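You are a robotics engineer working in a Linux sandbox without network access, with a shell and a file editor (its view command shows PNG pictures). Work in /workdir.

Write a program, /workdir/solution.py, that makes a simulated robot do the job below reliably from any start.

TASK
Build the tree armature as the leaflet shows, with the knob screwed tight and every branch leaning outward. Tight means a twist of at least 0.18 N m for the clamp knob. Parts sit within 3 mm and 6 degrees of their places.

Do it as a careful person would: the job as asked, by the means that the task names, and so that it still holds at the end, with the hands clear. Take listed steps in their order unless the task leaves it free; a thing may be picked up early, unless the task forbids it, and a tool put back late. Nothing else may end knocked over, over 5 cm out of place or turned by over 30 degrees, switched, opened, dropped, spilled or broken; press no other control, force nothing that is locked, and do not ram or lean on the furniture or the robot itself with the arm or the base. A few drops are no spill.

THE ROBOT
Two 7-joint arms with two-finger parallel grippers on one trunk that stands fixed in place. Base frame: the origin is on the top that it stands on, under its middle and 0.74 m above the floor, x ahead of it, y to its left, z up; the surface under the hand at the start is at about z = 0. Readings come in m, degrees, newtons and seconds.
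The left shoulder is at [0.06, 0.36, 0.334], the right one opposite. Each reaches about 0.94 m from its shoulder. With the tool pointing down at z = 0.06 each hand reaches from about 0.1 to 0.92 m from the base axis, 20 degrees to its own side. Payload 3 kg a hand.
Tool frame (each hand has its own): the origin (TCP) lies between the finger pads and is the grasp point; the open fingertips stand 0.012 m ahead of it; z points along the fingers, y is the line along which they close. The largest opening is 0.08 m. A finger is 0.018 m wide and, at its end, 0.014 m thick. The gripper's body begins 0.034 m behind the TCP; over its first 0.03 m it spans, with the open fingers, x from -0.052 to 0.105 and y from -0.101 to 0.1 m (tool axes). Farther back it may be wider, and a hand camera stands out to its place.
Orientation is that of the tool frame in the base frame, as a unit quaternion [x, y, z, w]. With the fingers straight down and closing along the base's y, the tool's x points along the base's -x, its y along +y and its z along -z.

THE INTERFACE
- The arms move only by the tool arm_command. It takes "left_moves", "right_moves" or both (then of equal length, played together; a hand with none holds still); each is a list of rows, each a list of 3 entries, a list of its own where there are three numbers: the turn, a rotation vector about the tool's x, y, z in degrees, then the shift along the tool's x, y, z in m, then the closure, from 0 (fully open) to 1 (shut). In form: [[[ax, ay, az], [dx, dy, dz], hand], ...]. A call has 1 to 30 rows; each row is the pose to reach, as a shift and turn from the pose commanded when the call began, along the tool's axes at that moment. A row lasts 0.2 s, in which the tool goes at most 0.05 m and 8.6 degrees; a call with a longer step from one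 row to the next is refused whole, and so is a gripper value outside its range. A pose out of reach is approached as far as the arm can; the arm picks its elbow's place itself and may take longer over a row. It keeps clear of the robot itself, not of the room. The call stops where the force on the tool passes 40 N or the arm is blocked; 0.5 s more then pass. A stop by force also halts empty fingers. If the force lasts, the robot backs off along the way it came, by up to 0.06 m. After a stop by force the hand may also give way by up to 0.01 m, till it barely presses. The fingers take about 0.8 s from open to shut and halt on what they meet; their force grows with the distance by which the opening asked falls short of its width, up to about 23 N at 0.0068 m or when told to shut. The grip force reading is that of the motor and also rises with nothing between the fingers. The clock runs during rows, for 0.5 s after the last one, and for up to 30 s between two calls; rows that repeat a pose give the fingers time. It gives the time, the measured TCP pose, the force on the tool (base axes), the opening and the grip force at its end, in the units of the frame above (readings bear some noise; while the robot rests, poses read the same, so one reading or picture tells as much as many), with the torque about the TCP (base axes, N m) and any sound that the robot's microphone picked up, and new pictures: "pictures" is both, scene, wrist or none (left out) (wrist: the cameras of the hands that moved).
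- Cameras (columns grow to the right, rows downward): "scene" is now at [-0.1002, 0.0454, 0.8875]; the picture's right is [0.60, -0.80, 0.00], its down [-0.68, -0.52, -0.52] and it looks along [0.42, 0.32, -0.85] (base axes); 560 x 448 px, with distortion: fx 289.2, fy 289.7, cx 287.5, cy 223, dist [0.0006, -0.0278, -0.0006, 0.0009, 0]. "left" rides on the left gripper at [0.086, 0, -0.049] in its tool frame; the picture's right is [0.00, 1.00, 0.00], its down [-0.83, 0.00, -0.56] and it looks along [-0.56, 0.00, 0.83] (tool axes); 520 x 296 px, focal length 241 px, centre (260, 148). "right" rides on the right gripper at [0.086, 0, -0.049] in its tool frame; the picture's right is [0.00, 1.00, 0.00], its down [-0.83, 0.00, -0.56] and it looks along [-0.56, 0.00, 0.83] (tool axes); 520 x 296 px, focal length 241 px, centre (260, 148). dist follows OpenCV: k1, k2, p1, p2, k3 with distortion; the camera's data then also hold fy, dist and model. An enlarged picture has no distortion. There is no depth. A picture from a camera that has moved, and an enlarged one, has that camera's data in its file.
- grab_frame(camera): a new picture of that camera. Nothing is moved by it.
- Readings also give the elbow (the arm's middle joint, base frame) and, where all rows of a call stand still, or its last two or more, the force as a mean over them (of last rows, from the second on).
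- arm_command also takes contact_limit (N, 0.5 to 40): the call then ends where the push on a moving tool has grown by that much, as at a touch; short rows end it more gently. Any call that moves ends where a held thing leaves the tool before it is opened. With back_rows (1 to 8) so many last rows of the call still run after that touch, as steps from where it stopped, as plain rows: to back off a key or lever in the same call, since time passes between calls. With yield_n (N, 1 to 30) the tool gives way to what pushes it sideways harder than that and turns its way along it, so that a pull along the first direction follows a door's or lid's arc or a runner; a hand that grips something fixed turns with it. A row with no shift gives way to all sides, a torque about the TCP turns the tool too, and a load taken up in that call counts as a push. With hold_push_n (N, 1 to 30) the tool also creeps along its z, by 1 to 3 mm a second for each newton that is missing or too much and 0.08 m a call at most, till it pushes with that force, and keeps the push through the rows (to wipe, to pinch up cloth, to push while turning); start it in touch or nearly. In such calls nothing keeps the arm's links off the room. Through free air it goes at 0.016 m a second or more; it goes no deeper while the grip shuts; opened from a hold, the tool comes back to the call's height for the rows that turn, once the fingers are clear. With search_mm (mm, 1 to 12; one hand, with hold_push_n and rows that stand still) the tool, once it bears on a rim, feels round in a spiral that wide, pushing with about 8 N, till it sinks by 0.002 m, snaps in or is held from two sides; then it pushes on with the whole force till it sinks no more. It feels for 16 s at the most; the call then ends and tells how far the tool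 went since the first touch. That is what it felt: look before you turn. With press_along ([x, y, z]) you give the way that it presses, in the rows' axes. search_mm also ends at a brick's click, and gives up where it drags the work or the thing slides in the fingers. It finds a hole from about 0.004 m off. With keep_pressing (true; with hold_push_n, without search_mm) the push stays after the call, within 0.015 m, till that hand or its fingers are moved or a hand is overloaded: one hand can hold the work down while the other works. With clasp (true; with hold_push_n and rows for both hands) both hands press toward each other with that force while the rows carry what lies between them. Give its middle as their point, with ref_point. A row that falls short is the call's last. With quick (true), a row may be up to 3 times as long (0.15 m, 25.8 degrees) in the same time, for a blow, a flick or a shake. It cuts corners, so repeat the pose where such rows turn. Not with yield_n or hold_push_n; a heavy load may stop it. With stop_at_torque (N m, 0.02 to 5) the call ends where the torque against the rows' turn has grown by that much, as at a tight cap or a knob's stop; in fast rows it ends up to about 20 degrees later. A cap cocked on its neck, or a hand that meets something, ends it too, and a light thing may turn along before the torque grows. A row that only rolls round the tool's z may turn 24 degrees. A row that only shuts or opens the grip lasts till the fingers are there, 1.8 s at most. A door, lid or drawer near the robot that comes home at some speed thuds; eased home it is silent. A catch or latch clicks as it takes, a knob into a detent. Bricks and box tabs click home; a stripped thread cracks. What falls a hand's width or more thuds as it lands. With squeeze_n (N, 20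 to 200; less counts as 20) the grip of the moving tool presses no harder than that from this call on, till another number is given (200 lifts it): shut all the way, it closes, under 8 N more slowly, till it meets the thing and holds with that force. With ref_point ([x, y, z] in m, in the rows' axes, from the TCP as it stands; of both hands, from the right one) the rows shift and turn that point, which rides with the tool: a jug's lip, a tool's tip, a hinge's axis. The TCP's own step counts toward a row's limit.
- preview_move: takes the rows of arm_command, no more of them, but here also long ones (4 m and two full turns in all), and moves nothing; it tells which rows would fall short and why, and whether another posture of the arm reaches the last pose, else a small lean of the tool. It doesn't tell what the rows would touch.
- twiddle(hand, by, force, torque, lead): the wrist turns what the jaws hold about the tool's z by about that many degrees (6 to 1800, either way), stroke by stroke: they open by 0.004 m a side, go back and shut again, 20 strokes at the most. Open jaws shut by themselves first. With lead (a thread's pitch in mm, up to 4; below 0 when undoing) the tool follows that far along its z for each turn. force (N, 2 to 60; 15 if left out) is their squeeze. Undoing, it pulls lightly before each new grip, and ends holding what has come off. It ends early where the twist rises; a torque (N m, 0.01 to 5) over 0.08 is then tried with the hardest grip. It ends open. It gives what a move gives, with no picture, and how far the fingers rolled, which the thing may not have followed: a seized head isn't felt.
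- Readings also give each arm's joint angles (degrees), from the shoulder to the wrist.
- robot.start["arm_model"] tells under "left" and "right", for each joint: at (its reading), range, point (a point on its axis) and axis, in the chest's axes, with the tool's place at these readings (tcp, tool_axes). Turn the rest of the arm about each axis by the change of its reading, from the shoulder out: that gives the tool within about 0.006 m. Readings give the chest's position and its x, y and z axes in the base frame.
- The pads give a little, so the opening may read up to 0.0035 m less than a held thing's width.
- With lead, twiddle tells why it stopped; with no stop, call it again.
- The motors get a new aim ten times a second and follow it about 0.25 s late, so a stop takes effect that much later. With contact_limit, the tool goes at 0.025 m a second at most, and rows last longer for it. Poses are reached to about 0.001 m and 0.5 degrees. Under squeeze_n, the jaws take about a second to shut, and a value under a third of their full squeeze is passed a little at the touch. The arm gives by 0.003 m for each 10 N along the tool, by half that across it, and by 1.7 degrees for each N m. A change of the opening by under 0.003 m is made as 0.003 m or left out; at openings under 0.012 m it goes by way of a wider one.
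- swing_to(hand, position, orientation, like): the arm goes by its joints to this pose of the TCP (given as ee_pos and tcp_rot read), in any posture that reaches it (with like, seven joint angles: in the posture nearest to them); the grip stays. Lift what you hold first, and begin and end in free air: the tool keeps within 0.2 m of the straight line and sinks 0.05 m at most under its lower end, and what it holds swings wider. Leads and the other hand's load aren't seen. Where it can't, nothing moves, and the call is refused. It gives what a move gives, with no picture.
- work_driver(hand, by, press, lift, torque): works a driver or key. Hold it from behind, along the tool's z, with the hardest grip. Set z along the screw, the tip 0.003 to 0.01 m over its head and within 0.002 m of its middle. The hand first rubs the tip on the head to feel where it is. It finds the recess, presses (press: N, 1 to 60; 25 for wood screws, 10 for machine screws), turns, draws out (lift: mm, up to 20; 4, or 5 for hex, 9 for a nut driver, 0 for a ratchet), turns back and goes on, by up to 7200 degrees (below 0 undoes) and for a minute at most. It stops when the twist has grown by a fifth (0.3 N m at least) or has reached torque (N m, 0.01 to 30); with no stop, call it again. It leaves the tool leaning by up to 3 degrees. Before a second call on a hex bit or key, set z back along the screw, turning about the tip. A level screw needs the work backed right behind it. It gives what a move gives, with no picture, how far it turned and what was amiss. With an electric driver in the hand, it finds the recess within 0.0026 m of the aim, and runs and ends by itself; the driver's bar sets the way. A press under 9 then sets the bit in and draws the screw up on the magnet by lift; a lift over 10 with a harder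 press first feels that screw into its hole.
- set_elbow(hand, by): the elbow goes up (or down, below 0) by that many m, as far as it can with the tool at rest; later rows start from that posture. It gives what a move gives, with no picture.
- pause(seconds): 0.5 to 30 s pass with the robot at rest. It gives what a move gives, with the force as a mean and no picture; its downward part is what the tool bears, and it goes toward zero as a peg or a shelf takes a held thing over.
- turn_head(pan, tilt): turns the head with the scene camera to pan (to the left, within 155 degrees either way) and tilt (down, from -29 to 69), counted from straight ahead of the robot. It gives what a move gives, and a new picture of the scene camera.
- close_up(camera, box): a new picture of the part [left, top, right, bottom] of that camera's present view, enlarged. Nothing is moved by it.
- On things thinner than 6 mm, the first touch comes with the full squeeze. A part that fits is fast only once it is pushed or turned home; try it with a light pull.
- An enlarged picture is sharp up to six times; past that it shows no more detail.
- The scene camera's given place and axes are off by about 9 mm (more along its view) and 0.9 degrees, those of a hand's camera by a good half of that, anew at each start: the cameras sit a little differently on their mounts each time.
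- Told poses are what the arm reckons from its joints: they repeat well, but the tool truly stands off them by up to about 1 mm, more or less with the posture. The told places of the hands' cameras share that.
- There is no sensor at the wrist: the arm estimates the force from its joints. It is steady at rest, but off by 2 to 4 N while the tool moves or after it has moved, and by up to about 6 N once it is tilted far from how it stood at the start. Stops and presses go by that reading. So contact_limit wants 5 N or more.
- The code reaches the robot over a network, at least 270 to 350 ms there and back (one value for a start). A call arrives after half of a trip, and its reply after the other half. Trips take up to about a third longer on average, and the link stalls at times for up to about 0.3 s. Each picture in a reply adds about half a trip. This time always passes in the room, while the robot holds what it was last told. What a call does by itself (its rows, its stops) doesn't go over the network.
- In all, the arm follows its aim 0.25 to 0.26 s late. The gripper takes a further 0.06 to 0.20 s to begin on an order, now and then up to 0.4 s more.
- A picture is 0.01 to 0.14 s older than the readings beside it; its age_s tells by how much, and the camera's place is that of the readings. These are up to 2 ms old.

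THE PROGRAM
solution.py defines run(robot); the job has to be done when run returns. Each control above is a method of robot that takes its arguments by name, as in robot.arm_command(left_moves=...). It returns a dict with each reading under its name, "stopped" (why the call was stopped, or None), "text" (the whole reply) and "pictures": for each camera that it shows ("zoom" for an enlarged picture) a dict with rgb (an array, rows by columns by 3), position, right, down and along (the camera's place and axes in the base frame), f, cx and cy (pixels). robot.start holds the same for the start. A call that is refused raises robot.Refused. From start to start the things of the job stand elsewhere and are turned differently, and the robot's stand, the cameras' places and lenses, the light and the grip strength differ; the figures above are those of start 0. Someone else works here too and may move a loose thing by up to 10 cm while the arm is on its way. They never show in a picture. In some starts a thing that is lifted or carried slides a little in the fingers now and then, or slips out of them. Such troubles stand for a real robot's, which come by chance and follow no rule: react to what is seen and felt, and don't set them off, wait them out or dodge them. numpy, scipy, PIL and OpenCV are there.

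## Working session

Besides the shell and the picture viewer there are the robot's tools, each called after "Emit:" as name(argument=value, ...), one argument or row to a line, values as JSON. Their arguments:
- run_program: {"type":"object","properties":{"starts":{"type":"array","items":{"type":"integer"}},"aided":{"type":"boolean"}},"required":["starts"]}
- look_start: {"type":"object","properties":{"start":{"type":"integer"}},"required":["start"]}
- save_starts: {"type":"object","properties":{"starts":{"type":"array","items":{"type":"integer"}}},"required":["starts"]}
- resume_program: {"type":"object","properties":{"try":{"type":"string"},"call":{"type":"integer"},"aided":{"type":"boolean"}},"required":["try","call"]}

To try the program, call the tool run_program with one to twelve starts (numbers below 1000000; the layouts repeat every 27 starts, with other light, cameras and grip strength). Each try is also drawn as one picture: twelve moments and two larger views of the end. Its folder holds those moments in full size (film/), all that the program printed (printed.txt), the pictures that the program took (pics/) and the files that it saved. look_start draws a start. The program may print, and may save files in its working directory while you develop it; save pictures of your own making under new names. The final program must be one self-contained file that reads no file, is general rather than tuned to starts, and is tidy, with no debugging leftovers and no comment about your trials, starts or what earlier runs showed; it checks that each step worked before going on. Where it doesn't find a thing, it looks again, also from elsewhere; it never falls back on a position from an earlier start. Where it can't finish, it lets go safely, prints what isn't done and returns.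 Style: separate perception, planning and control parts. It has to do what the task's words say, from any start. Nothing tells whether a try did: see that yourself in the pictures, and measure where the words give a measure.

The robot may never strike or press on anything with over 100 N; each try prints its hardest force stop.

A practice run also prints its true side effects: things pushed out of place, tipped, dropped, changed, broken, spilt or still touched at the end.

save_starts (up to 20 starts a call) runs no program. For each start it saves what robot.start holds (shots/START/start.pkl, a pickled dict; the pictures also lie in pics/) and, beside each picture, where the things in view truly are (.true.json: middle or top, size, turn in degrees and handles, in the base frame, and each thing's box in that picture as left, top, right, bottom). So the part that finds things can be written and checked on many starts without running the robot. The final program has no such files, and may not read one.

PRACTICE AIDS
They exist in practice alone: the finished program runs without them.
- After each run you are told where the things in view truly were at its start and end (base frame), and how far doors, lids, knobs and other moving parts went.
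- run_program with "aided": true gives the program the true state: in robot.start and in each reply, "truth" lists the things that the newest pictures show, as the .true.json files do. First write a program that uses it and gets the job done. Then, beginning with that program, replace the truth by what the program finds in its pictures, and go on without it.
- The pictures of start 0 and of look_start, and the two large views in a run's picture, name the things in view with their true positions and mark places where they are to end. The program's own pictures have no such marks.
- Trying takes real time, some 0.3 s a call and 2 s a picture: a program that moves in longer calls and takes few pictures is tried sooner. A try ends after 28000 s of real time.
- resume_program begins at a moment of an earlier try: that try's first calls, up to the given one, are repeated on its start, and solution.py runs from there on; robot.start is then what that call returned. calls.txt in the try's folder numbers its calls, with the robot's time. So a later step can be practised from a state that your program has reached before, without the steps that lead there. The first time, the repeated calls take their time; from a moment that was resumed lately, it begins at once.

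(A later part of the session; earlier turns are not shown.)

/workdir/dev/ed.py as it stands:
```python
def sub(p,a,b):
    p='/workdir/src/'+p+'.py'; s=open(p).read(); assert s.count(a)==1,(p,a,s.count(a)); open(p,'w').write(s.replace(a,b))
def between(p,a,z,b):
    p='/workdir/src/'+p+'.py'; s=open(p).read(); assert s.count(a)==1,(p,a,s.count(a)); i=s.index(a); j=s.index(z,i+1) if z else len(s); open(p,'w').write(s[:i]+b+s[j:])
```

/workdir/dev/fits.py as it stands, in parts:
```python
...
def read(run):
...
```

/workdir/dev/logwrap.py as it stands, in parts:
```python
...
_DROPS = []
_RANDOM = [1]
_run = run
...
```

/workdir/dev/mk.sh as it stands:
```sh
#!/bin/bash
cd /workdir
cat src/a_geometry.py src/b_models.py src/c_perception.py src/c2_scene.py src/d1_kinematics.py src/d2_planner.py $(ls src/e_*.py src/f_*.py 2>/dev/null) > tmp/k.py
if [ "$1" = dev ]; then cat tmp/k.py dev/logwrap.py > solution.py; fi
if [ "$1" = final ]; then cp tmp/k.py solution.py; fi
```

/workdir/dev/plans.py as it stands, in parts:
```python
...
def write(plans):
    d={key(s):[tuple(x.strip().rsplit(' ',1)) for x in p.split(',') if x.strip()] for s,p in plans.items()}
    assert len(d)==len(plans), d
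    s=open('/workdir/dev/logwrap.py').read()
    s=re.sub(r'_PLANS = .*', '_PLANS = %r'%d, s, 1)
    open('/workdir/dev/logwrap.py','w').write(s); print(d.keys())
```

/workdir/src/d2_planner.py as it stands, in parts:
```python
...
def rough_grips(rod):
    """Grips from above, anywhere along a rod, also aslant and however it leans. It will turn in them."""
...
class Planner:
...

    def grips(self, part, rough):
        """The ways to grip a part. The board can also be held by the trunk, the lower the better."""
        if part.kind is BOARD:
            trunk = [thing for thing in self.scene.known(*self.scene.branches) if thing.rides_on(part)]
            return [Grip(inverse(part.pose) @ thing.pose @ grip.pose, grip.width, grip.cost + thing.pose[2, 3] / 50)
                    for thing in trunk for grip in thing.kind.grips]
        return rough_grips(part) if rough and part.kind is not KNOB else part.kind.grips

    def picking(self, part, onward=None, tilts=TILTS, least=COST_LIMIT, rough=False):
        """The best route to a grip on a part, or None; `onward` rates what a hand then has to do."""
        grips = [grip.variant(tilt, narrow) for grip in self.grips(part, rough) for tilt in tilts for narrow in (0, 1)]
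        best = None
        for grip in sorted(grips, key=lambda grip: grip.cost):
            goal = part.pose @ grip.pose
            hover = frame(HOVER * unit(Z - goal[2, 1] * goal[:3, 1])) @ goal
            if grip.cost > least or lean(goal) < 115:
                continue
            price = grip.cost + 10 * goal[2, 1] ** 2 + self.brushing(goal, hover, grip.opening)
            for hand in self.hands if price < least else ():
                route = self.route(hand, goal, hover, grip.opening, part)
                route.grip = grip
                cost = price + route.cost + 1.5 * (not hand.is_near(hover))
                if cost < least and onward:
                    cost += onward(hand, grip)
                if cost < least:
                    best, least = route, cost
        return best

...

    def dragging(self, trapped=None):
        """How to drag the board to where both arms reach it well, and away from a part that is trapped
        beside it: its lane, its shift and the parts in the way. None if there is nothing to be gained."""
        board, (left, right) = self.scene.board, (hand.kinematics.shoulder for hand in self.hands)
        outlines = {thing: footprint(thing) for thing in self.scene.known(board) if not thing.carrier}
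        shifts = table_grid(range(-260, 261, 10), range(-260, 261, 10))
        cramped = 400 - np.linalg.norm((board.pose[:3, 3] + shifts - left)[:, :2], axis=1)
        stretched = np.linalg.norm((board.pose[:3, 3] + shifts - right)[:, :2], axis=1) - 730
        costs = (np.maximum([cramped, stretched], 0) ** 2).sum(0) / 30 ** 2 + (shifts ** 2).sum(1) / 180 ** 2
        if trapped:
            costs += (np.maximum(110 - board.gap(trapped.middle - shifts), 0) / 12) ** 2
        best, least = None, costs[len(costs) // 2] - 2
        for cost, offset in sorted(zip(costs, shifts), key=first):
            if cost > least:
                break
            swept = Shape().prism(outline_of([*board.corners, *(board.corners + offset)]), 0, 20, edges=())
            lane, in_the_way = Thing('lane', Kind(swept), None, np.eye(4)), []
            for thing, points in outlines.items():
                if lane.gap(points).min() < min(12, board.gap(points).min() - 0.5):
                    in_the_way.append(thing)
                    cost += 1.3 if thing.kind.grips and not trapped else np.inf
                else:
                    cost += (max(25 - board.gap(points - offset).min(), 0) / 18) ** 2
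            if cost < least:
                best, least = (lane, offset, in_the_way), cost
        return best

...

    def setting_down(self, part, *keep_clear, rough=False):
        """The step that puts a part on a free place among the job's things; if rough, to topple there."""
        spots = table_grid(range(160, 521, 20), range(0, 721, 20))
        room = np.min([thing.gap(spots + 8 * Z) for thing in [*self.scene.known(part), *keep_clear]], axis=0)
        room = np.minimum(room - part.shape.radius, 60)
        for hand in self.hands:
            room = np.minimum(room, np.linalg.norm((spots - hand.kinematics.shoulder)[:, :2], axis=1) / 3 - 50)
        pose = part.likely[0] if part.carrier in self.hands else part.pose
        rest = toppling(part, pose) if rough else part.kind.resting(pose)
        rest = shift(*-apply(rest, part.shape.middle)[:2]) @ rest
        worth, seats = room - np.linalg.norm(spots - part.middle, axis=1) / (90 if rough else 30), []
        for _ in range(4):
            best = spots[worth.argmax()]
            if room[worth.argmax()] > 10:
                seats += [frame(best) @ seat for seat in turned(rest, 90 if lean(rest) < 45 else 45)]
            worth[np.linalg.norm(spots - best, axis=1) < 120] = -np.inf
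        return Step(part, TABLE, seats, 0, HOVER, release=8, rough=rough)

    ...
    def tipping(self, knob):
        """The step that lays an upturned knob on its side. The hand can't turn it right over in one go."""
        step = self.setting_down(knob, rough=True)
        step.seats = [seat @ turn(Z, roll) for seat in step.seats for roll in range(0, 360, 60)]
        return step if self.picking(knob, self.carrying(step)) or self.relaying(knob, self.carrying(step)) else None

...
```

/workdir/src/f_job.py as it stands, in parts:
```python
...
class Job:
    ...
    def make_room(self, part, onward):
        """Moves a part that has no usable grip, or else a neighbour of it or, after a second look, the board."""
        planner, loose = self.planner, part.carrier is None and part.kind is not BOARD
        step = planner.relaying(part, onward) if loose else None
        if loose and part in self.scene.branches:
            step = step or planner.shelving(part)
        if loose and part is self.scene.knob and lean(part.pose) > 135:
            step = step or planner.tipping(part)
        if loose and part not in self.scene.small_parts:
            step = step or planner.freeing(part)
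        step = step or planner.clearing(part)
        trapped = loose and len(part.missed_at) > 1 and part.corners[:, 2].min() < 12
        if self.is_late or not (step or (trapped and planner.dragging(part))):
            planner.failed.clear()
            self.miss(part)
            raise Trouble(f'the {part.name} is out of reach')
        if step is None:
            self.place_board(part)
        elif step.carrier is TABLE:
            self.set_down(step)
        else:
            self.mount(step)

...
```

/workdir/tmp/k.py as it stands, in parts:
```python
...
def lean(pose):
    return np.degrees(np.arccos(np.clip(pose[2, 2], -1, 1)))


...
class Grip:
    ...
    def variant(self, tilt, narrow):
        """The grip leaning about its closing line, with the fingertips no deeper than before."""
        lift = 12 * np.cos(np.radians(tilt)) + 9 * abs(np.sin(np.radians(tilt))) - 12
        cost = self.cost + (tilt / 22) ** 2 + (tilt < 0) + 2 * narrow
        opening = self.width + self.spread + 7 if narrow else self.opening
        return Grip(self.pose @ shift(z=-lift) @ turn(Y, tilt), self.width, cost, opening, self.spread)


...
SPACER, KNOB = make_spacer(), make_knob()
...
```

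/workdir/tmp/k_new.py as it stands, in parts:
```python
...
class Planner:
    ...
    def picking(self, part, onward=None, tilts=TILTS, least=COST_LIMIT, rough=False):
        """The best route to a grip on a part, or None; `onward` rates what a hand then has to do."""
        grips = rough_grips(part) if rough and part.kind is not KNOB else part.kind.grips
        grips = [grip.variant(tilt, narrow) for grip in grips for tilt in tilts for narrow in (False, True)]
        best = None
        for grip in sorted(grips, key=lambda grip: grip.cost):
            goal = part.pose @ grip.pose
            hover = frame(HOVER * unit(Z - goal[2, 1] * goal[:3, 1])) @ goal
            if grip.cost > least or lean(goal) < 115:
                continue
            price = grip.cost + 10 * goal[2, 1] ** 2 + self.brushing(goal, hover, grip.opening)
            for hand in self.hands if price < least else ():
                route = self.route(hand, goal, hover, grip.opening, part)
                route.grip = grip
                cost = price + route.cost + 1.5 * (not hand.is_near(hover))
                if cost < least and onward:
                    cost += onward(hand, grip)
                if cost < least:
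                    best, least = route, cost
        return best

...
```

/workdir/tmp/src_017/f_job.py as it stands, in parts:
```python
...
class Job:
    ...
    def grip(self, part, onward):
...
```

```bash
cd /workdir/dev; cp -r ../src ../tmp/src_026; python - <<'E'
from ed import *
between('d2_planner',"    def grips(self, part, rough):","    def picking(self","")
sub('d2_planner',"""        grips = [grip.variant(tilt, narrow) for grip in self.grips(part, rough) for tilt in tilts for narrow in (0, 1)]
""","""        grips = rough_grips(part) if rough and part.kind is not KNOB else part.kind.grips
        grips = [grip.variant(tilt, narrow) for grip in grips for tilt in tilts for narrow in (False, True)]
""")
old=open('/workdir/tmp/src_025/d2_planner.py').read()
between('d2_planner',"    def dragging(self","    def setting_down",old[old.index("    def dragging(self"):old.index("    def setting_down")])
oj=open('/workdir/tmp/src_025/f_job.py').read()
open('/workdir/src/f_job.py','w').write(oj)
sub('f_job',"""        if loose and part not in self.scene.small_parts:
""","""        if loose and part is self.scene.knob and lean(part.pose) > 135:
            step = step or planner.tipping(part)
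        if loose and part not in self.scene.small_parts:
""")
E
diff -r ../tmp/src_025 ../src; cat ../src/d1_kinematics.py; for r in 193 194 195 196; do echo == $r; grep -B8 -m1 "grip missed\|did not get round" ../runs/026_start$r/trace.txt | grep -v "glide err" | cut -c1-170; done
```

```text
diff -r ../tmp/src_025/b_models.py ../src/b_models.py
124c124
<         rests = [rest @ turn(Z, angle) for rest in self.rests for angle in range(0, 360, self.symmetry or 360)]
---
>         rests = [rest @ turn(Z, angle) for rest in self.rests for angle in range(0, 360, self.symmetry)]
224c224
<     shape.hole(circle(8, 16), 20)
---
>     shape.hole(circle(8, 16), 20).hole(circle(10.4, 20), 0, up=-Z)
226c226,230
<     return Kind(shape, 'dark', level(inside, 16), level(circle(44, 16), 16), 0, grips_round(19, 30, 30))
---
>     grips = grips_round(19, 30, 30) + [Grip(shift(z=4) @ turn(Z, yaw), 30) for yaw in range(0, 360, 60)]
>     for roll in range(0, 90, 15):
>         grips += side_grips(shift(z=14) @ turn(Z, roll), 30)
>     rests = [np.eye(4), turn(Y, 90), turn(Y, 180)]
>     return Kind(shape, 'dark', level(inside, 16), level(circle(44, 16), 16), 15, grips, rests)
diff -r ../tmp/src_025/c2_scene.py ../src/c2_scene.py
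111c111,112
<             guesses += [pose @ turn(Z, angle) for _, pose in spot(views, kind, others, 2) for angle in (0, 45)]
---
>             guesses += [pose @ turn(Z, angle) @ rest
>                         for _, pose in spot(views, kind, others, 2) for angle in (0, 45) for rest in kind.rests]
diff -r ../tmp/src_025/c_perception.py ../src/c_perception.py
376c376
<     for yaw in np.arange(0, max(kind.symmetry, 1), min(15, 500 / size)):
---
>     for yaw in np.arange(0, kind.symmetry, min(15, 500 / size)):
diff -r ../tmp/src_025/d2_planner.py ../src/d2_planner.py
106c106
<     """A pose on the table that is near to a pose. A branch on its back is rolled, so as to fall on its side."""
---
>     """A pose on the table that is near to a pose, but from which a branch or an upturned knob falls on its side."""
108a109,110
>     elif part.kind is KNOB and lean(pose) > 135:
>         pose = pose @ turn(Y, 80)
320c322
<         grips = rough_grips(part) if rough else part.kind.grips
---
>         grips = rough_grips(part) if rough and part.kind is not KNOB else part.kind.grips
424a427,432
> 
>     def tipping(self, knob):
>         """The step that lays an upturned knob on its side. The hand can't turn it right over in one go."""
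>         step = self.setting_down(knob, rough=True)
>         step.seats = [seat @ turn(Z, roll) for seat in step.seats for roll in range(0, 360, 60)]
>         return step if self.picking(knob, self.carrying(step)) or self.relaying(knob, self.carrying(step)) else None
diff -r ../tmp/src_025/f_job.py ../src/f_job.py
184a185,186
>         if loose and part is self.scene.knob and lean(part.pose) > 135:
>             step = step or planner.tipping(part)

# ------------------------------------------------------------------ planning

def angle_about(axis, u, v):
    """The angle that turns u towards v about the axis."""
    return np.arctan2(np.cross(u, v) @ axis, (u * v).sum(-1) - (u @ axis) * (v @ axis))


def two_angles(a, b, u, v, branch):
    """Angles about a and b such that turning u about b, then about a, gives v."""
    ab, normal = a @ b, np.cross(a, b)
    middle = (((v @ a) - ab * (u @ b))[:, None] * a + ((u @ b) - ab * (v @ a))[:, None] * b) / (1 - ab ** 2)
    with np.errstate(invalid='ignore'):
        middle += (branch * np.sqrt((u * u).sum(-1) - (middle * middle).sum(-1)))[:, None] * unit(normal)
    return angle_about(a, middle, v), angle_about(b, u, middle)


def rotate(rotations, vectors):
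    return (rotations @ vectors[..., None])[..., 0]


class Kinematics:
    """An arm with a ball shoulder and crossing wrist axes. Joint angles are in degrees."""

    def __init__(self, start, side):
        model = start['arm_model'][side]
        chest = frame(1000 * np.array(start['chest position']), np.array(start['chest axes']).T)
        axes = Rotation.from_matrix(np.array(model['tool_axes']).T).as_matrix()
        self.rest = np.array(model['at'], float)
        self.low, self.high = np.array(model['range'], float).T
        self.points = apply(chest, 1000 * np.array(model['point']))
        self.axes = unit(np.array(model['axis']) @ chest[:3, :3].T)
        self.tool = chest @ frame(1000 * np.array(model['tcp']), axes)
        self.shoulder = self.points[0]

    def forward(self, postures):
        """Joint points (n, 7, 3), joint axes (n, 7, 3) and tool poses (n, 4, 4) of several postures."""
        angles = np.radians(np.atleast_2d(postures) - self.rest)
        poses = np.tile(np.eye(4), (len(angles), 1, 1))
        joints, axes = [], []
        for axis, point, angle in zip(self.axes, self.points, angles.T):
            joints.append(poses[:, :3, :3] @ point + poses[:, :3, 3])
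            axes.append(poses[:, :3, :3] @ axis)
            poses[:, :3, :3] = poses[:, :3, :3] @ spin(axis, angle)
            poses[:, :3, 3] = joints[-1] - poses[:, :3, :3] @ point
        return np.stack(joints, 1), np.stack(axes, 1), poses @ self.tool

    def postures(self, goal):
        """All postures that reach a tool pose, swept over the angle of the last joint."""
        a, (shoulder, _, _, elbow, wrist, _, flange) = self.axes, self.points
        rolls = np.radians(np.arange(self.low[6], self.high[6], 2.0) - self.rest[6])
        q7, wrist_side, shoulder_side = (g.ravel() for g in np.meshgrid(rolls, (1, -1), (1, -1)))
        change = goal @ inverse(self.tool)
        whole = change[:3, :3] @ spin(a[6], -q7)
        reach = apply(change, flange) + whole @ (wrist - flange) - shoulder
        fore, upper = wrist - elbow, shoulder - elbow
        lengths = np.linalg.norm(fore), np.linalg.norm(upper)
        with np.errstate(invalid='ignore'):
            bend = np.arccos((fore @ fore + upper @ upper - (reach * reach).sum(-1)) / (2 * np.prod(lengths)))
        folded = angle_about(a[3], fore, upper)
        q4 = folded - np.sign(folded) * bend
        back = rotate(whole.transpose(0, 2, 1), -reach)
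        q5, q6 = two_angles(a[4], a[5], back, spin(a[3], -q4) @ upper - fore, wrist_side)
        ball = whole @ (spin(a[3], q4) @ spin(a[4], q5) @ spin(a[5], q6)).transpose(0, 2, 1)
        q1, q2 = two_angles(a[0], a[1], np.tile(a[2], (len(q7), 1)), ball @ a[2], shoulder_side)
        last = (spin(a[0], q1) @ spin(a[1], q2)).transpose(0, 2, 1) @ ball
        q3 = angle_about(a[2], a[1], last @ a[1])
        found = np.degrees(np.c_[q1, q2, q3, q4, q5, q6, q7]) + self.rest
        found = (found - self.low) % 360 + self.low
        return found[((found > self.low + 2) & (found < self.high - 2)).all(1)]

    def strain(self, postures):
        """How awkward postures are: near a joint's limit, twisted, or with the arm or the wrist straight."""
        margin = np.minimum(postures - self.low, self.high - postures)
        margin[:, 3] = np.minimum(2 * margin[:, 3], postures[:, 3] - 30)
        twist = (postures[:, 2] / 60) ** 2 + (postures[:, 2] / 80) ** 8 + (postures[:, 4] / 70) ** 2
        straight = np.maximum(1 - np.abs(postures[:, 5]) / 20, 0)
        return 2 * np.maximum(24 / np.maximum(margin, 0.5) - 1, 0).sum(1) + twist + straight

    def roll_axis(self, tool):
        """The axis of the last joint, with the tool in this pose."""
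        return (tool @ inverse(self.tool))[:3, :3] @ self.axes[6]
== 193
154 299s   fit  board 0.84/129 [ 0.  -0.3 -0.8 -0.   0.   0.1] at [372.4 126.6  -0.8] 
155 299s   fit  post 0.79/208 [ 0.1 -0.1 -0.   0.   0.1 -0.9] at [372.6 126.1  23.8] 
155 299s   fit  medium ring 0.89/100 [-0.1  0.2  0.1  0.3  0.2 -0.1] at [372.1 125.6  63.9] 
155 299s MOUNTED medium ring wall 440
161 312s   fit  small ring 0.89/148 [ 0.5  2.2 -0.4  0.   0.  73.2] at [141.8 232.6  -0.4] 
163 320s   feel err [ 0.   0.  -0.   0.1  0.1 -0.1] at [141.8 232.6  19.6] F [0.  0.3 1.3] w 56.4 
163 320s REACH small ring right tilt 42 yaw 151 cost 2.2 [ 36.9  49.9  40.  116.8  35.8  21.5  60.3]
164 322s   grip False at [141.7 232.6  19.5] F [0.  0.2 1.1] w 0.0 24.3
164 322s TROUBLE take the grip missed the small ring
== 194
0 0s PLAN [('long branch', 'gap'), ('long branch', 'skip'), ('long branch', 'skip'), ('spacer', 'gap')]
43 69s FIND [('leaflet', array([615., 341.])), ('holder', array([409., 640.])), ('large rin', array([293., 146.])), ('medium ri', array([236.,  57.])), ('small rin', arra
43 69s FIND [] missing []
53 95s   fit  large ring 0.96/148 [-0.2  0.2 -0.1  0.   0.  -1.3] at [292.8 145.6  -0.1] 
55 104s   feel err [-0.   0.1  0.2 -0.1 -0.   0.1] at [292.7 145.7  18.6] F [ 0.7  1.6 -1.3] w 76.0 
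55 104s REACH large ring right tilt 15 yaw -141 cost 0.0 [ 60.2  37.8   3.8 112.7   5.6  43.3  19.7]
56 107s   grip False at [292.6 145.6  18.4] F [ 0.7  1.5 -1.3] w 0.0 16.1
56 107s TROUBLE take the grip missed the large ring
== 195
== 196
171 333s   feel err [ 0.2 -0.1 -0.2 -0.1 -0.  -0.1] at [412.3 205.7 153.8] F [-0.2 -0.2 -1.2] w 36.9 
171 333s INSERT small ring True ((0, 0),) tilt 15 [ 0.1  0.2  0.2 -0.1 -0.1  0.1]
174 336s   fit  board 0.98/129 [ 0.4 -0.2  0.4 -0.  -0.  -0. ] at [412.5 206.8   0.4] 
175 336s   fit  post 0.90/245 [-0.2 -0.1  0.  -0.2 -0.1 -0.5] at [412.7 205.8  25.3] 
175 336s   fit  small ring 0.92/102 [-0.1  0.   0.1  0.2 -0.1  1.5] at [412.6 205.9  81.4] 
175 336s MOUNTED small ring wall 476
185 355s   fit  four-way hub 0.87/507 [-0.3  0.5 -0.7 -0.  -0.  -0.2] at [439.6  40.4  -0.7] 
187 362s   feel err [  0.   -0.4 -14.6   0.    0.2   0.2] at [439.3  40.1  31.9] F [-0.8  0.  -0.4] w 54.0 stopped in row 15 (left hand): the force on the tool changed
187 362s TROUBLE reach the fingers did not get round the four-way hub
```

```bash
cd /workdir/dev; sed -i 's/^_RANDOM = \[1\]/_RANDOM = []/' logwrap.py; ./mk.sh final; cp -r ../src ../tmp/src_027; awk 'length>120' ../solution.py; python -m pyflakes ../solution.py 2>&1 | head; timeout 500 python t_mock.py 32 33 | cut -c1-330; tail -5 ../solution.py
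```

```text
python3.13: No module named pyflakes
5 [403.9 253. ]  sma:r0/0.1>0.2 fou:l15/0.1>0.1 boa:l15/0.6 pos:l0/0.2>0.2 lar:r0/0.1>0.1 med:l15/0.2>0.2 sma:l0/0.0>0.3 fou:l0/0.3>0.3 spa:l30/2.2>0.2 two:r0/0.3>0.0 kno:l15/0.2>0.0 kno:l0/0.0 lon:l18b/2.1>0.1 lon:l12b/1.0>2.5 lon:l18b/2.2>0.1 lon:l12b/0.4>1.2 sho:l3b/1.9>1.0 sho:l18b/0.2>0.1 56s swivel 35
6 [395.2 157. ]  fou:r0/0.0>0.0 boa:r0/0.1 pos:l15/0.1>0.2 lar:r30/0.5>0.2 med:l0/0.4>0.1 sma:r15/0.2>0.2 fou:r0/0.0>0.1 spa:l30/0.4>0.8 two:l0/0.2>0.0 kno:l15/0.4>0.0 kno:l0/0.0 lon:l18b/2.0>0.2 lon:l18b/2.1>0.4 lon:l3b/2.6>0.0 lon:l12b/0.5>0.5 sho:l3b/2.0>0.2 sho:l18b/0.1>0.1 52s swivel 29
        try:
            phase()
        except Trouble as trouble:
            print(f'Giving up: {trouble}')
    print('Not done: ' + ', '.join(job.left_to_do()) if job.left_to_do() else 'The armature is built.')
```

Emit:
run_program(
  starts=[14,15,16,17,18,19,20,21,22,23,24,25],
  aided=false,
)

```text
start 14: the program ran to its end; ended at 972 s after 454 calls; force stops 0; side effects: none; picture: runs/027_start14/film.png
truly, at the start (base frame, m): armature board middle [0.306, 0.249, 0.023], turned -86.0 degrees; square post middle [0.399, 0.458, 0.082], turned -83.0 degrees; large cork ring middle [0.185, 0.08, 0.008], turned -88.0 degrees; medium cork ring middle [0.214, -0.031, 0.008], turned -72.0 degrees; small cork ring middle [0.257, 0.069, 0.008], turned -99.0 degrees; four-way hub middle [0.381, 0.077, 0.01], turned -81.0 degrees; spacer middle [0.344, 0.397, 0.015], turned -112.0 degrees; two-way hub middle [0.429, -0.038, 0.01], turned -82.0 degrees; long branch middle [0.403, 0.696, 0.055], turned 7.0 degrees; long branch middle [0.407, 0.659, 0.055], turned 7.0 degrees; long branch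 middle [0.411, 0.621, 0.055], turned 7.0 degrees; long branch middle [0.416, 0.583, 0.055], turned 7.0 degrees; short branch middle [0.403, 0.543, 0.043], turned 7.0 degrees; short branch middle [0.408, 0.506, 0.043], turned 7.0 degrees; clamp knob middle [0.296, 0.535, 0.01], turned 154.0 degrees; branch holder middle [0.394, 0.575, 0.011], turned -83.0 degrees
truly, at the end (base frame, m): armature board middle [0.375, 0.148, 0.023], turned -86.0 degrees; square post middle [0.375, 0.148, 0.102], turned -176.0 degrees; large cork ring middle [0.374, 0.148, 0.057], turned -87.0 degrees; medium cork ring middle [0.374, 0.148, 0.073], turned 3.0 degrees; small cork ring middle [0.375, 0.148, 0.089], turned -87.0 degrees; four-way hub middle [0.375, 0.148, 0.107], turned -87.0 degrees; spacer middle [0.375, 0.148, 0.132], turned -177.0 degrees; two-way hub middle [0.375, 0.148, 0.157], turned -86.0 degrees; long branch middle [0.448, 0.152, 0.15], turned 3.0 degrees; long branch middle [0.371, 0.222, 0.15], turned 93.0 degrees; long branch middle [0.379, 0.074, 0.15], turned -87.0 degrees; long branch middle [0.301, 0.144, 0.15], turned -177.0 degrees; short branch middle [0.372, 0.188, 0.188], turned 94.0 degrees; short branch middle [0.377, 0.109, 0.188], turned -87.0 degrees; clamp knob middle [0.375, 0.148, 0.177], turned 91.0 degrees; tall log middle [0.41, -0.405, 0.06], turned 180.0 degrees
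The armature is built.

start 15: the program ran to its end; ended at 1036 s after 454 calls; force stops 0; side effects: none; picture: runs/027_start15/film.png
truly, at the start (base frame, m): armature board middle [0.292, 0.273, 0.023], turned -85.0 degrees; square post middle [0.431, 0.357, 0.082], turned -91.0 degrees; large cork ring middle [0.237, 0.046, 0.008], turned -82.0 degrees; medium cork ring middle [0.27, -0.056, 0.008], turned -83.0 degrees; small cork ring middle [0.168, 0.128, 0.008], turned -123.0 degrees; four-way hub middle [0.384, 0.093, 0.01], turned -99.0 degrees; two-way hub middle [0.352, -0.072, 0.01], turned -115.0 degrees; long branch middle [0.466, 0.592, 0.055], turned -1.0 degrees; long branch middle [0.465, 0.554, 0.055], turned -1.0 degrees; long branch middle [0.464, 0.516, 0.055], turned -1.0 degrees; long branch middle [0.464, 0.478, 0.055], turned -1.0 degrees; short branch middle [0.446, 0.44, 0.043], turned -1.0 degrees; short branch middle [0.446, 0.402, 0.043], turned -1.0 degrees; branch holder middle [0.442, 0.472, 0.011], turned -91.0 degrees; armature leaflet middle [0.614, 0.243, 0.133], turned -87.0 degrees; short log middle [0.38, -0.245, 0.025], turned -100.0 degrees
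truly, at the end (base frame, m): armature board middle [0.381, 0.123, 0.023], turned -87.0 degrees; square post middle [0.381, 0.123, 0.102], turned 3.0 degrees; large cork ring middle [0.38, 0.123, 0.057], turned -177.0 degrees; medium cork ring middle [0.381, 0.123, 0.073], turned -88.0 degrees; small cork ring middle [0.381, 0.123, 0.089], turned -87.0 degrees; four-way hub middle [0.381, 0.123, 0.107], turned -88.0 degrees; spacer middle [0.381, 0.123, 0.132], turned -88.0 degrees; two-way hub middle [0.381, 0.123, 0.157], turned -87.0 degrees; long branch middle [0.454, 0.126, 0.15], turned 2.0 degrees; long branch middle [0.378, 0.197, 0.15], turned 92.0 degrees; long branch middle [0.384, 0.049, 0.15], turned -88.0 degrees; long branch middle [0.307, 0.119, 0.15], turned -178.0 degrees; short branch middle [0.379, 0.163, 0.188], turned 93.0 degrees; short branch middle [0.383, 0.083, 0.188], turned -87.0 degrees; clamp knob middle [0.381, 0.123, 0.177], turned 117.0 degrees; tall log middle [0.41, -0.405, 0.06], turned 180.0 degrees
The armature is built.

start 16: the program ran to its end; ended at 1059 s after 491 calls; force stops 0; side effects: none; picture: runs/027_start16/film.png
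truly, at the start (base frame, m): armature board middle [0.368, 0.271, 0.023], turned -79.0 degrees; square post middle [0.351, 0.428, 0.082], turned -93.0 degrees; large cork ring middle [0.182, 0.137, 0.008], turned -113.0 degrees; medium cork ring middle [0.179, -0.024, 0.008], turned -51.0 degrees; small cork ring middle [0.26, 0.108, 0.008], turned -86.0 degrees; four-way hub middle [0.424, 0.082, 0.01], turned -106.0 degrees; spacer middle [0.27, 0.452, 0.015], turned -57.0 degrees; two-way hub middle [0.408, -0.053, 0.01], turned -74.0 degrees; long branch middle [0.395, 0.662, 0.055], turned -3.0 degrees; long branch middle [0.393, 0.624, 0.055], turned -3.0 degrees; long branch middle [0.391, 0.586, 0.055], turned -3.0 degrees; long branch middle [0.389, 0.548, 0.055], turned -3.0 degrees; short branch middle [0.37, 0.511, 0.043], turned -3.0 degrees; short branch middle [0.368, 0.473, 0.043], turned -3.0 degrees; branch holder middle [0.366, 0.544, 0.011], turned -93.0 degrees; armature leaflet middle [0.61, 0.275, 0.133], turned -91.0 degrees
truly, at the end (base frame, m): armature board middle [0.388, 0.151, 0.023], turned -79.0 degrees; square post middle [0.388, 0.151, 0.102], turned -169.0 degrees; large cork ring middle [0.388, 0.151, 0.057], turned -169.0 degrees; medium cork ring middle [0.387, 0.151, 0.073], turned -79.0 degrees; small cork ring middle [0.387, 0.15, 0.089], turned -80.0 degrees; four-way hub middle [0.388, 0.151, 0.107], turned -80.0 degrees; spacer middle [0.387, 0.151, 0.132], turned -170.0 degrees; two-way hub middle [0.387, 0.151, 0.157], turned -79.0 degrees; long branch middle [0.46, 0.164, 0.15], turned 10.0 degrees; long branch middle [0.375, 0.223, 0.15], turned 100.0 degrees; long branch middle [0.4, 0.078, 0.15], turned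 -80.0 degrees; long branch middle [0.315, 0.138, 0.15], turned -170.0 degrees; short branch middle [0.38, 0.19, 0.188], turned 101.0 degrees; short branch middle [0.395, 0.111, 0.188], turned -79.0 degrees; clamp knob middle [0.388, 0.151, 0.177], turned 13.0 degrees; tall log middle [0.41, -0.405, 0.06], turned 180.0 degrees
Trying again: the medium ring has slipped out of the right hand
The armature is built.

start 17: the program ran to its end; ended at 902 s after 431 calls; force stops 0; side effects: none; picture: runs/027_start17/film.png
truly, at the start (base frame, m): armature board middle [0.374, 0.278, 0.023], turned -89.0 degrees; square post middle [0.445, 0.457, 0.082], turned -67.0 degrees; large cork ring middle [0.199, 0.01, 0.008], turned -100.0 degrees; medium cork ring middle [0.285, -0.08, 0.008], turned -117.0 degrees; small cork ring middle [0.24, 0.197, 0.008], turned -127.0 degrees; four-way hub middle [0.405, 0.083, 0.01], turned -68.0 degrees; two-way hub middle [0.37, -0.053, 0.01], turned -67.0 degrees; long branch middle [0.382, 0.687, 0.055], turned 23.0 degrees; long branch middle [0.396, 0.652, 0.055], turned 23.0 degrees; long branch middle [0.411, 0.617, 0.055], turned 23.0 degrees; long branch middle [0.426, 0.582, 0.055], turned 23.0 degrees; short branch middle [0.425, 0.54, 0.043], turned 23.0 degrees; short branch middle [0.44, 0.505, 0.043], turned 23.0 degrees; armature leaflet middle [0.617, 0.292, 0.133], turned -87.0 degrees; branch holder middle [0.408, 0.568, 0.011], turned -67.0 degrees
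truly, at the end (base frame, m): armature board middle [0.423, 0.25, 0.023], turned -89.0 degrees; square post middle [0.423, 0.25, 0.102], turned -89.0 degrees; large cork ring middle [0.423, 0.25, 0.057], turned -91.0 degrees; medium cork ring middle [0.423, 0.25, 0.073], turned 179.0 degrees; small cork ring middle [0.423, 0.25, 0.089], turned 0.0 degrees; four-way hub middle [0.423, 0.25, 0.107], turned -91.0 degrees; spacer middle [0.423, 0.25, 0.132], turned -90.0 degrees; two-way hub middle [0.423, 0.25, 0.157], turned -89.0 degrees; long branch middle [0.497, 0.249, 0.15], turned -1.0 degrees; long branch middle [0.424, 0.324, 0.15], turned 89.0 degrees; long branch middle [0.423, 0.176, 0.15], turned -91.0 degrees; long branch middle [0.349, 0.251, 0.15], turned 179.0 degrees; short branch middle [0.423, 0.29, 0.188], turned 91.0 degrees; short branch middle [0.424, 0.211, 0.188], turned -89.0 degrees; clamp knob middle [0.423, 0.25, 0.177], turned 116.0 degrees; tall log middle [0.41, -0.405, 0.06], turned 180.0 degrees
The armature is built.

start 18: the program ran to its end; ended at 1027 s after 473 calls; force stops 0; side effects: none; picture: runs/027_start18/film.png
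truly, at the start (base frame, m): armature board middle [0.287, 0.274, 0.023], turned -84.0 degrees; square post middle [0.397, 0.459, 0.082], turned -83.0 degrees; large cork ring middle [0.19, 0.052, 0.008], turned -59.0 degrees; medium cork ring middle [0.232, -0.036, 0.008], turned -68.0 degrees; small cork ring middle [0.268, 0.138, 0.008], turned -106.0 degrees; four-way hub middle [0.404, 0.089, 0.01], turned -103.0 degrees; two-way hub middle [0.344, -0.084, 0.01], turned -104.0 degrees; long branch middle [0.397, 0.697, 0.055], turned 7.0 degrees; long branch middle [0.402, 0.659, 0.055], turned 7.0 degrees; long branch middle [0.407, 0.621, 0.055], turned 7.0 degrees; long branch middle [0.412, 0.583, 0.055], turned 7.0 degrees; short branch middle [0.4, 0.544, 0.043], turned 7.0 degrees; short branch middle [0.405, 0.506, 0.043], turned 7.0 degrees; branch holder middle [0.391, 0.575, 0.011], turned -83.0 degrees; armature leaflet middle [0.616, 0.255, 0.133], turned -90.0 degrees
truly, at the end (base frame, m): armature board middle [0.408, 0.254, 0.023], turned -84.0 degrees; square post middle [0.408, 0.254, 0.102], turned 6.0 degrees; large cork ring middle [0.408, 0.254, 0.057], turned 5.0 degrees; medium cork ring middle [0.409, 0.254, 0.073], turned -85.0 degrees; small cork ring middle [0.409, 0.254, 0.089], turned -85.0 degrees; four-way hub middle [0.408, 0.254, 0.107], turned -86.0 degrees; spacer middle [0.409, 0.254, 0.132], turned -85.0 degrees; two-way hub middle [0.409, 0.254, 0.157], turned -84.0 degrees; long branch middle [0.482, 0.259, 0.15], turned 4.0 degrees; long branch middle [0.403, 0.327, 0.15], turned 94.0 degrees; long branch middle [0.414, 0.18, 0.15], turned -86.0 degrees; long branch middle [0.335, 0.248, 0.15], turned -176.0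 degrees; short branch middle [0.405, 0.293, 0.188], turned 96.0 degrees; short branch middle [0.413, 0.214, 0.188], turned -84.0 degrees; clamp knob middle [0.408, 0.254, 0.177], turned 93.0 degrees; tall log middle [0.41, -0.405, 0.06], turned 180.0 degrees
Trying again: the post has slipped out of the left hand
The armature is built.

start 19: the program ran to its end; ended at 989 s after 455 calls; force stops 0; side effects: none; picture: runs/027_start19/film.png
truly, at the start (base frame, m): armature board middle [0.335, 0.251, 0.023], turned -84.0 degrees; square post middle [0.385, 0.384, 0.082], turned -89.0 degrees; large cork ring middle [0.224, 0.022, 0.008], turned -85.0 degrees; medium cork ring middle [0.229, -0.058, 0.008], turned -122.0 degrees; small cork ring middle [0.259, 0.101, 0.008], turned -79.0 degrees; four-way hub middle [0.43, 0.078, 0.01], turned -91.0 degrees; spacer middle [0.267, 0.394, 0.015], turned -80.0 degrees; two-way hub middle [0.332, -0.069, 0.01], turned -92.0 degrees; long branch middle [0.41, 0.621, 0.055], turned 1.0 degrees; long branch middle [0.411, 0.583, 0.055], turned 1.0 degrees; long branch middle [0.412, 0.545, 0.055], turned 1.0 degrees; long branch middle [0.413, 0.507, 0.055], turned 1.0 degrees; short branch middle [0.397, 0.468, 0.043], turned 1.0 degrees; short branch middle [0.398, 0.43, 0.043], turned 1.0 degrees; branch holder middle [0.391, 0.5, 0.011], turned -89.0 degrees; armature leaflet middle [0.606, 0.233, 0.133], turned -89.0 degrees
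truly, at the end (base frame, m): armature board middle [0.394, 0.161, 0.023], turned -84.0 degrees; square post middle [0.394, 0.161, 0.102], turned -84.0 degrees; large cork ring middle [0.394, 0.161, 0.057], turned -85.0 degrees; medium cork ring middle [0.394, 0.161, 0.073], turned -85.0 degrees; small cork ring middle [0.394, 0.161, 0.089], turned -86.0 degrees; four-way hub middle [0.394, 0.161, 0.107], turned 5.0 degrees; spacer middle [0.394, 0.161, 0.132], turned -85.0 degrees; two-way hub middle [0.394, 0.161, 0.157], turned -85.0 degrees; long branch middle [0.467, 0.167, 0.15], turned 5.0 degrees; long branch middle [0.387, 0.234, 0.15], turned 95.0 degrees; long branch middle [0.4, 0.087, 0.15], turned -85.0 degrees; long branch middle [0.32, 0.154, 0.15], turned -175.0 degrees; short branch middle [0.39, 0.201, 0.188], turned 95.0 degrees; short branch middle [0.398, 0.121, 0.188], turned -85.0 degrees; clamp knob middle [0.394, 0.161, 0.177], turned 81.0 degrees; tall log middle [0.41, -0.405, 0.06], turned 180.0 degrees
The armature is built.

start 20: the program ran to its end; ended at 1105 s after 506 calls; force stops 0; side effects: none; picture: runs/027_start20/film.png
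truly, at the start (base frame, m): armature board middle [0.373, 0.264, 0.023], turned -93.0 degrees; square post middle [0.35, 0.412, 0.082], turned -103.0 degrees; large cork ring middle [0.156, 0.138, 0.008], turned -100.0 degrees; medium cork ring middle [0.257, -0.039, 0.008], turned -53.0 degrees; small cork ring middle [0.242, 0.147, 0.008], turned -63.0 degrees; four-way hub middle [0.375, 0.097, 0.01], turned -88.0 degrees; spacer middle [0.243, 0.329, 0.015], turned -115.0 degrees; two-way hub middle [0.487, -0.05, 0.01], turned -122.0 degrees; long branch middle [0.434, 0.635, 0.055], turned -13.0 degrees; long branch middle [0.425, 0.598, 0.055], turned -13.0 degrees; long branch middle [0.417, 0.561, 0.055], turned -13.0 degrees; long branch middle [0.408, 0.524, 0.055], turned -13.0 degrees; short branch middle [0.383, 0.491, 0.043], turned -13.0 degrees; short branch middle [0.374, 0.454, 0.043], turned -13.0 degrees; armature leaflet middle [0.597, 0.333, 0.133], turned -87.0 degrees; branch holder middle [0.385, 0.523, 0.011], turned -103.0 degrees
truly, at the end (base frame, m): armature board middle [0.39, 0.144, 0.023], turned -93.0 degrees; large cork ring middle [0.39, 0.144, 0.057], turned -93.0 degrees; medium cork ring middle [0.39, 0.143, 0.073], turned -94.0 degrees; small cork ring middle [0.39, 0.143, 0.089], turned -5.0 degrees; four-way hub middle [0.39, 0.143, 0.107], turned -5.0 degrees; spacer middle [0.39, 0.143, 0.132], turned -94.0 degrees; two-way hub middle [0.39, 0.143, 0.157], turned -94.0 degrees; long branch middle [0.463, 0.137, 0.15], turned -5.0 degrees; long branch middle [0.395, 0.217, 0.15], turned 85.0 degrees; long branch middle [0.384, 0.07, 0.15], turned -95.0 degrees; long branch middle [0.316, 0.149, 0.15], turned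 175.0 degrees; short branch middle [0.393, 0.183, 0.188], turned 86.0 degrees; short branch middle [0.386, 0.103, 0.188], turned -94.0 degrees; clamp knob middle [0.39, 0.143, 0.177], turned 55.0 degrees; tall log middle [0.41, -0.405, 0.06], turned 180.0 degrees; medium log middle [0.395, -0.325, 0.042], turned -140.0 degrees
Trying again: the grip missed the two-way hub
The armature is built.

start 21: the program ran to its end; ended at 1147 s after 506 calls; force stops 0; side effects: none; picture: runs/027_start21/film.png
truly, at the start (base frame, m): armature board middle [0.293, 0.371, 0.023], turned -96.0 degrees; square post middle [0.359, 0.528, 0.082], turned -92.0 degrees; large cork ring middle [0.142, 0.146, 0.008], turned -87.0 degrees; medium cork ring middle [0.21, 0.058, 0.008], turned -116.0 degrees; small cork ring middle [0.283, 0.22, 0.008], turned -90.0 degrees; four-way hub middle [0.383, 0.175, 0.01], turned -80.0 degrees; two-way hub middle [0.446, 0.053, 0.01], turned -127.0 degrees; long branch middle [0.397, 0.763, 0.055], turned -2.0 degrees; long branch middle [0.396, 0.725, 0.055], turned -2.0 degrees; long branch middle [0.395, 0.687, 0.055], turned -2.0 degrees; long branch middle [0.393, 0.649, 0.055], turned -2.0 degrees; short branch middle [0.375, 0.611, 0.043], turned -2.0 degrees; short branch middle [0.374, 0.573, 0.043], turned -2.0 degrees; clamp knob middle [0.274, 0.598, 0.01], turned 173.0 degrees; armature leaflet middle [0.582, 0.446, 0.133], turned -84.0 degrees; branch holder middle [0.371, 0.643, 0.011], turned -92.0 degrees
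truly, at the end (base frame, m): armature board middle [0.391, 0.202, 0.023], turned -96.0 degrees; square post middle [0.391, 0.202, 0.102], turned -96.0 degrees; large cork ring middle [0.391, 0.202, 0.057], turned -97.0 degrees; medium cork ring middle [0.391, 0.202, 0.073], turned 173.0 degrees; small cork ring middle [0.391, 0.202, 0.089], turned -98.0 degrees; four-way hub middle [0.391, 0.202, 0.107], turned -98.0 degrees; spacer middle [0.391, 0.202, 0.132], turned 173.0 degrees; two-way hub middle [0.391, 0.202, 0.157], turned -97.0 degrees; long branch middle [0.464, 0.192, 0.15], turned -8.0 degrees; long branch middle [0.401, 0.275, 0.15], turned 82.0 degrees; long branch middle [0.381, 0.129, 0.15], turned -98.0 degrees; long branch middle [0.318, 0.212, 0.15], turned 172.0 degrees; short branch middle [0.396, 0.242, 0.188], turned 83.0 degrees; short branch middle [0.386, 0.162, 0.188], turned -97.0 degrees; clamp knob middle [0.391, 0.202, 0.177], turned 104.0 degrees; tall log middle [0.41, -0.305, 0.06], turned 180.0 degrees
Trying again: the grip missed the small ring
The armature is built.

start 22: the program ran to its end; ended at 1016 s after 472 calls; force stops 0; side effects: none; picture: runs/027_start22/film.png
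truly, at the start (base frame, m): armature board middle [0.302, 0.38, 0.023], turned -85.0 degrees; square post middle [0.447, 0.56, 0.082], turned -69.0 degrees; large cork ring middle [0.142, 0.147, 0.008], turned -110.0 degrees; medium cork ring middle [0.305, 0.053, 0.008], turned -88.0 degrees; small cork ring middle [0.274, 0.23, 0.008], turned -88.0 degrees; four-way hub middle [0.429, 0.173, 0.01], turned -89.0 degrees; spacer middle [0.224, 0.527, 0.015], turned -112.0 degrees; two-way hub middle [0.436, 0.054, 0.01], turned -107.0 degrees; long branch middle [0.391, 0.791, 0.055], turned 21.0 degrees; long branch middle [0.405, 0.756, 0.055], turned 21.0 degrees; long branch middle [0.418, 0.72, 0.055], turned 21.0 degrees; long branch middle [0.432, 0.685, 0.055], turned 21.0 degrees; short branch middle [0.43, 0.643, 0.043], turned 21.0 degrees; short branch middle [0.444, 0.608, 0.043], turned 21.0 degrees; clamp knob middle [0.168, 0.581, 0.01], turned -176.0 degrees; branch holder middle [0.414, 0.671, 0.011], turned -69.0 degrees
truly, at the end (base frame, m): armature board middle [0.413, 0.198, 0.023], turned -87.0 degrees; square post middle [0.413, 0.198, 0.102], turned -177.0 degrees; large cork ring middle [0.413, 0.198, 0.057], turned -179.0 degrees; medium cork ring middle [0.413, 0.198, 0.073], turned 91.0 degrees; small cork ring middle [0.413, 0.198, 0.089], turned 1.0 degrees; four-way hub middle [0.413, 0.198, 0.107], turned 1.0 degrees; spacer middle [0.413, 0.198, 0.132], turned 92.0 degrees; two-way hub middle [0.413, 0.198, 0.157], turned -88.0 degrees; long branch middle [0.487, 0.199, 0.15], turned 1.0 degrees; long branch middle [0.412, 0.272, 0.15], turned 91.0 degrees; long branch middle [0.414, 0.124, 0.15], turned -89.0 degrees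; long branch middle [0.339, 0.196, 0.15], turned -179.0 degrees; short branch middle [0.412, 0.238, 0.188], turned 92.0 degrees; short branch middle [0.415, 0.158, 0.188], turned -88.0 degrees; clamp knob middle [0.413, 0.198, 0.177], turned 8.0 degrees; tall log middle [0.41, -0.305, 0.06], turned 180.0 degrees
The armature is built.

start 23: the program ran to its end; ended at 1065 s after 471 calls; force stops 0; side effects: none; picture: runs/027_start23/film.png
truly, at the start (base frame, m): armature board middle [0.282, 0.268, 0.023], turned -95.0 degrees; square post middle [0.462, 0.325, 0.082], turned -80.0 degrees; large cork ring middle [0.172, 0.1, 0.008], turned -94.0 degrees; medium cork ring middle [0.29, 0.044, 0.008], turned -80.0 degrees; small cork ring middle [0.245, 0.111, 0.008], turned -71.0 degrees; four-way hub middle [0.408, 0.102, 0.01], turned -85.0 degrees; spacer middle [0.311, 0.468, 0.015], turned -98.0 degrees; two-way hub middle [0.384, -0.082, 0.01], turned -74.0 degrees; long branch middle [0.453, 0.563, 0.055], turned 10.0 degrees; long branch middle [0.459, 0.525, 0.055], turned 10.0 degrees; long branch middle [0.466, 0.488, 0.055], turned 10.0 degrees; long branch middle [0.472, 0.45, 0.055], turned 10.0 degrees; short branch middle [0.462, 0.41, 0.043], turned 10.0 degrees; short branch middle [0.468, 0.373, 0.043], turned 10.0 degrees; armature leaflet middle [0.624, 0.27, 0.133], turned -90.0 degrees; branch holder middle [0.451, 0.441, 0.011], turned -80.0 degrees
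truly, at the end (base frame, m): armature board middle [0.381, 0.16, 0.023], turned -96.0 degrees; square post middle [0.381, 0.16, 0.102], turned -96.0 degrees; large cork ring middle [0.381, 0.16, 0.057], turned -96.0 degrees; medium cork ring middle [0.381, 0.161, 0.073], turned 84.0 degrees; small cork ring middle [0.381, 0.16, 0.089], turned -95.0 degrees; four-way hub middle [0.381, 0.16, 0.107], turned -97.0 degrees; spacer middle [0.381, 0.16, 0.132], turned -97.0 degrees; two-way hub middle [0.381, 0.16, 0.157], turned -96.0 degrees; long branch middle [0.454, 0.151, 0.15], turned -7.0 degrees; long branch middle [0.39, 0.233, 0.15], turned 83.0 degrees; long branch middle [0.371, 0.087, 0.15], turned -97.0 degrees; long branch middle [0.308, 0.169, 0.15], turned 173.0 degrees; short branch middle [0.385, 0.2, 0.188], turned 84.0 degrees; short branch middle [0.377, 0.12, 0.188], turned -96.0 degrees; clamp knob middle [0.381, 0.16, 0.177], turned 43.0 degrees; tall log middle [0.41, -0.405, 0.06], turned 180.0 degrees
The armature is built.

start 24: the program ran to its end; ended at 3731 s after 1912 calls; force stops 0; side effects: none; picture: runs/027_start24/film.png
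truly, at the start (base frame, m): armature board middle [0.327, 0.367, 0.023], turned -95.0 degrees; square post middle [0.435, 0.551, 0.082], turned -83.0 degrees; large cork ring middle [0.144, 0.198, 0.008], turned -59.0 degrees; medium cork ring middle [0.329, 0.057, 0.008], turned -125.0 degrees; small cork ring middle [0.297, 0.197, 0.008], turned -125.0 degrees; four-way hub middle [0.422, 0.18, 0.01], turned -92.0 degrees; spacer middle [0.248, 0.549, 0.015], turned -99.0 degrees; two-way hub middle [0.482, 0.068, 0.01], turned -92.0 degrees; long branch middle [0.436, 0.789, 0.055], turned 7.0 degrees; long branch middle [0.441, 0.751, 0.055], turned 7.0 degrees; long branch middle [0.446, 0.714, 0.055], turned 7.0 degrees; long branch middle [0.45, 0.676, 0.055], turned 7.0 degrees; short branch middle [0.438, 0.636, 0.043], turned 7.0 degrees; short branch middle [0.443, 0.599, 0.043], turned 7.0 degrees; clamp knob middle [0.339, 0.591, 0.01], turned -161.0 degrees; branch holder middle [0.429, 0.667, 0.011], turned -83.0 degrees
truly, at the end (base frame, m): armature board middle [0.395, 0.216, 0.023], turned -94.0 degrees; square post middle [0.395, 0.217, 0.102], turned -5.0 degrees; large cork ring middle [0.395, 0.217, 0.057], turned -95.0 degrees; medium cork ring middle [0.395, 0.217, 0.073], turned 85.0 degrees; small cork ring middle [0.395, 0.217, 0.089], turned -95.0 degrees; four-way hub middle [0.395, 0.217, 0.107], turned -5.0 degrees; spacer middle [0.395, 0.217, 0.132], turned 175.0 degrees; two-way hub middle [0.395, 0.217, 0.157], turned -95.0 degrees; long branch middle [0.259, 0.639, 0.005], turned 26.0 degrees; long branch middle [0.499, 0.225, 0.018], turned -70.0 degrees; long branch middle [0.512, 0.218, 0.016], turned 66.0 degrees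; long branch middle [0.454, 0.237, 0.03], turned 50.0 degrees; short branch middle [0.399, 0.257, 0.188], turned 85.0 degrees; short branch middle [0.392, 0.177, 0.188], turned -95.0 degrees; clamp knob middle [0.395, 0.217, 0.177], turned 105.0 degrees; tall log middle [0.41, -0.305, 0.06], turned 180.0 degrees
Trying again: the four-way hub has slipped out of the left hand
Trying again: the long branch is out of reach
Trying again: the long branch is out of reach
Trying again: the long branch is out of reach
Trying again: the long branch is out of reach
Trying again: the long branch is out of reach
Trying again: the long branch is out of reach
Leaving a branch for now: the long branch is out of reach
Trying again: the long branch does not go on
Trying again: the long branch does not go on
Trying again: the long branch does not go on
Trying again: the long branch does not go on
Trying again: the long branch does not go on
Trying again: the long branch does not go on
Leaving a branch for now: the long branch does not go on
Trying again: the long branch is out of reach
Trying again: the grip missed the long branch
Trying again: the long branch is out of reach
Trying again: the grip missed the long branch
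Trying again: the long branch is out of reach
Trying again: the grip missed the long branch
Leaving a branch for now: the grip missed the long branch
Trying again: the long branch is out of reach
Trying again: the long branch is out of reach
Trying again: the long branch is out of reach
Trying again: the grip missed the long branch
Leaving a branch for now: not found: long branch
Trying again: not found: long branch
Leaving a branch for now: not found: long branch
Trying again: not found: long branch
Leaving a branch for now: not found: long branch
Trying again: not found: long branch
Leaving a branch for now: not found: long branch
Trying again: not found: long branch
Leaving a branch for now: not found: long branch
Not done: fit the long branch, fit the long branch, fit the long branch, fit the long branch

start 25: the program ran to its end; ended at 912 s after 435 calls; force stops 0; side effects: none; picture: runs/027_start25/film.png
truly, at the start (base frame, m): armature board middle [0.301, 0.258, 0.023], turned -94.0 degrees; square post middle [0.44, 0.436, 0.082], turned -90.0 degrees; large cork ring middle [0.192, 0.095, 0.008], turned -93.0 degrees; medium cork ring middle [0.298, -0.026, 0.008], turned -85.0 degrees; small cork ring middle [0.148, 0.225, 0.008], turned -115.0 degrees; four-way hub middle [0.44, 0.088, 0.01], turned -89.0 degrees; spacer middle [0.314, 0.473, 0.015], turned -105.0 degrees; two-way hub middle [0.365, -0.028, 0.01], turned -100.0 degrees; long branch middle [0.472, 0.672, 0.055], turned 0.0 degrees; long branch middle [0.472, 0.634, 0.055], turned 0.0 degrees; long branch middle [0.471, 0.596, 0.055], turned 0.0 degrees; long branch middle [0.471, 0.558, 0.055], turned 0.0 degrees; short branch middle [0.454, 0.52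, 0.043], turned 0.0 degrees; short branch middle [0.454, 0.482, 0.043], turned 0.0 degrees; clamp knob middle [0.368, 0.414, 0.01], turned 168.0 degrees; armature leaflet middle [0.619, 0.269, 0.133], turned -90.0 degrees
truly, at the end (base frame, m): armature board middle [0.411, 0.248, 0.023], turned -94.0 degrees; square post middle [0.411, 0.248, 0.102], turned 176.0 degrees; large cork ring middle [0.411, 0.248, 0.057], turned -94.0 degrees; medium cork ring middle [0.41, 0.248, 0.073], turned -94.0 degrees; small cork ring middle [0.41, 0.248, 0.089], turned 176.0 degrees; four-way hub middle [0.41, 0.248, 0.107], turned -94.0 degrees; spacer middle [0.41, 0.248, 0.132], turned -94.0 degrees; two-way hub middle [0.41, 0.248, 0.157], turned -94.0 degrees; long branch middle [0.484, 0.242, 0.15], turned -4.0 degrees; long branch middle [0.415, 0.321, 0.15], turned 86.0 degrees; long branch middle [0.405, 0.174, 0.15], turned -94.0 degrees; long branch middle [0.337, 0.253, 0.15], turned 176.0 degrees; short branch middle [0.413, 0.288, 0.188], turned 86.0 degrees; short branch middle [0.408, 0.208, 0.188], turned -94.0 degrees; clamp knob middle [0.411, 0.248, 0.177], turned 150.0 degrees; tall log middle [0.41, -0.405, 0.06], turned 180.0 degrees
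The armature is built.
```

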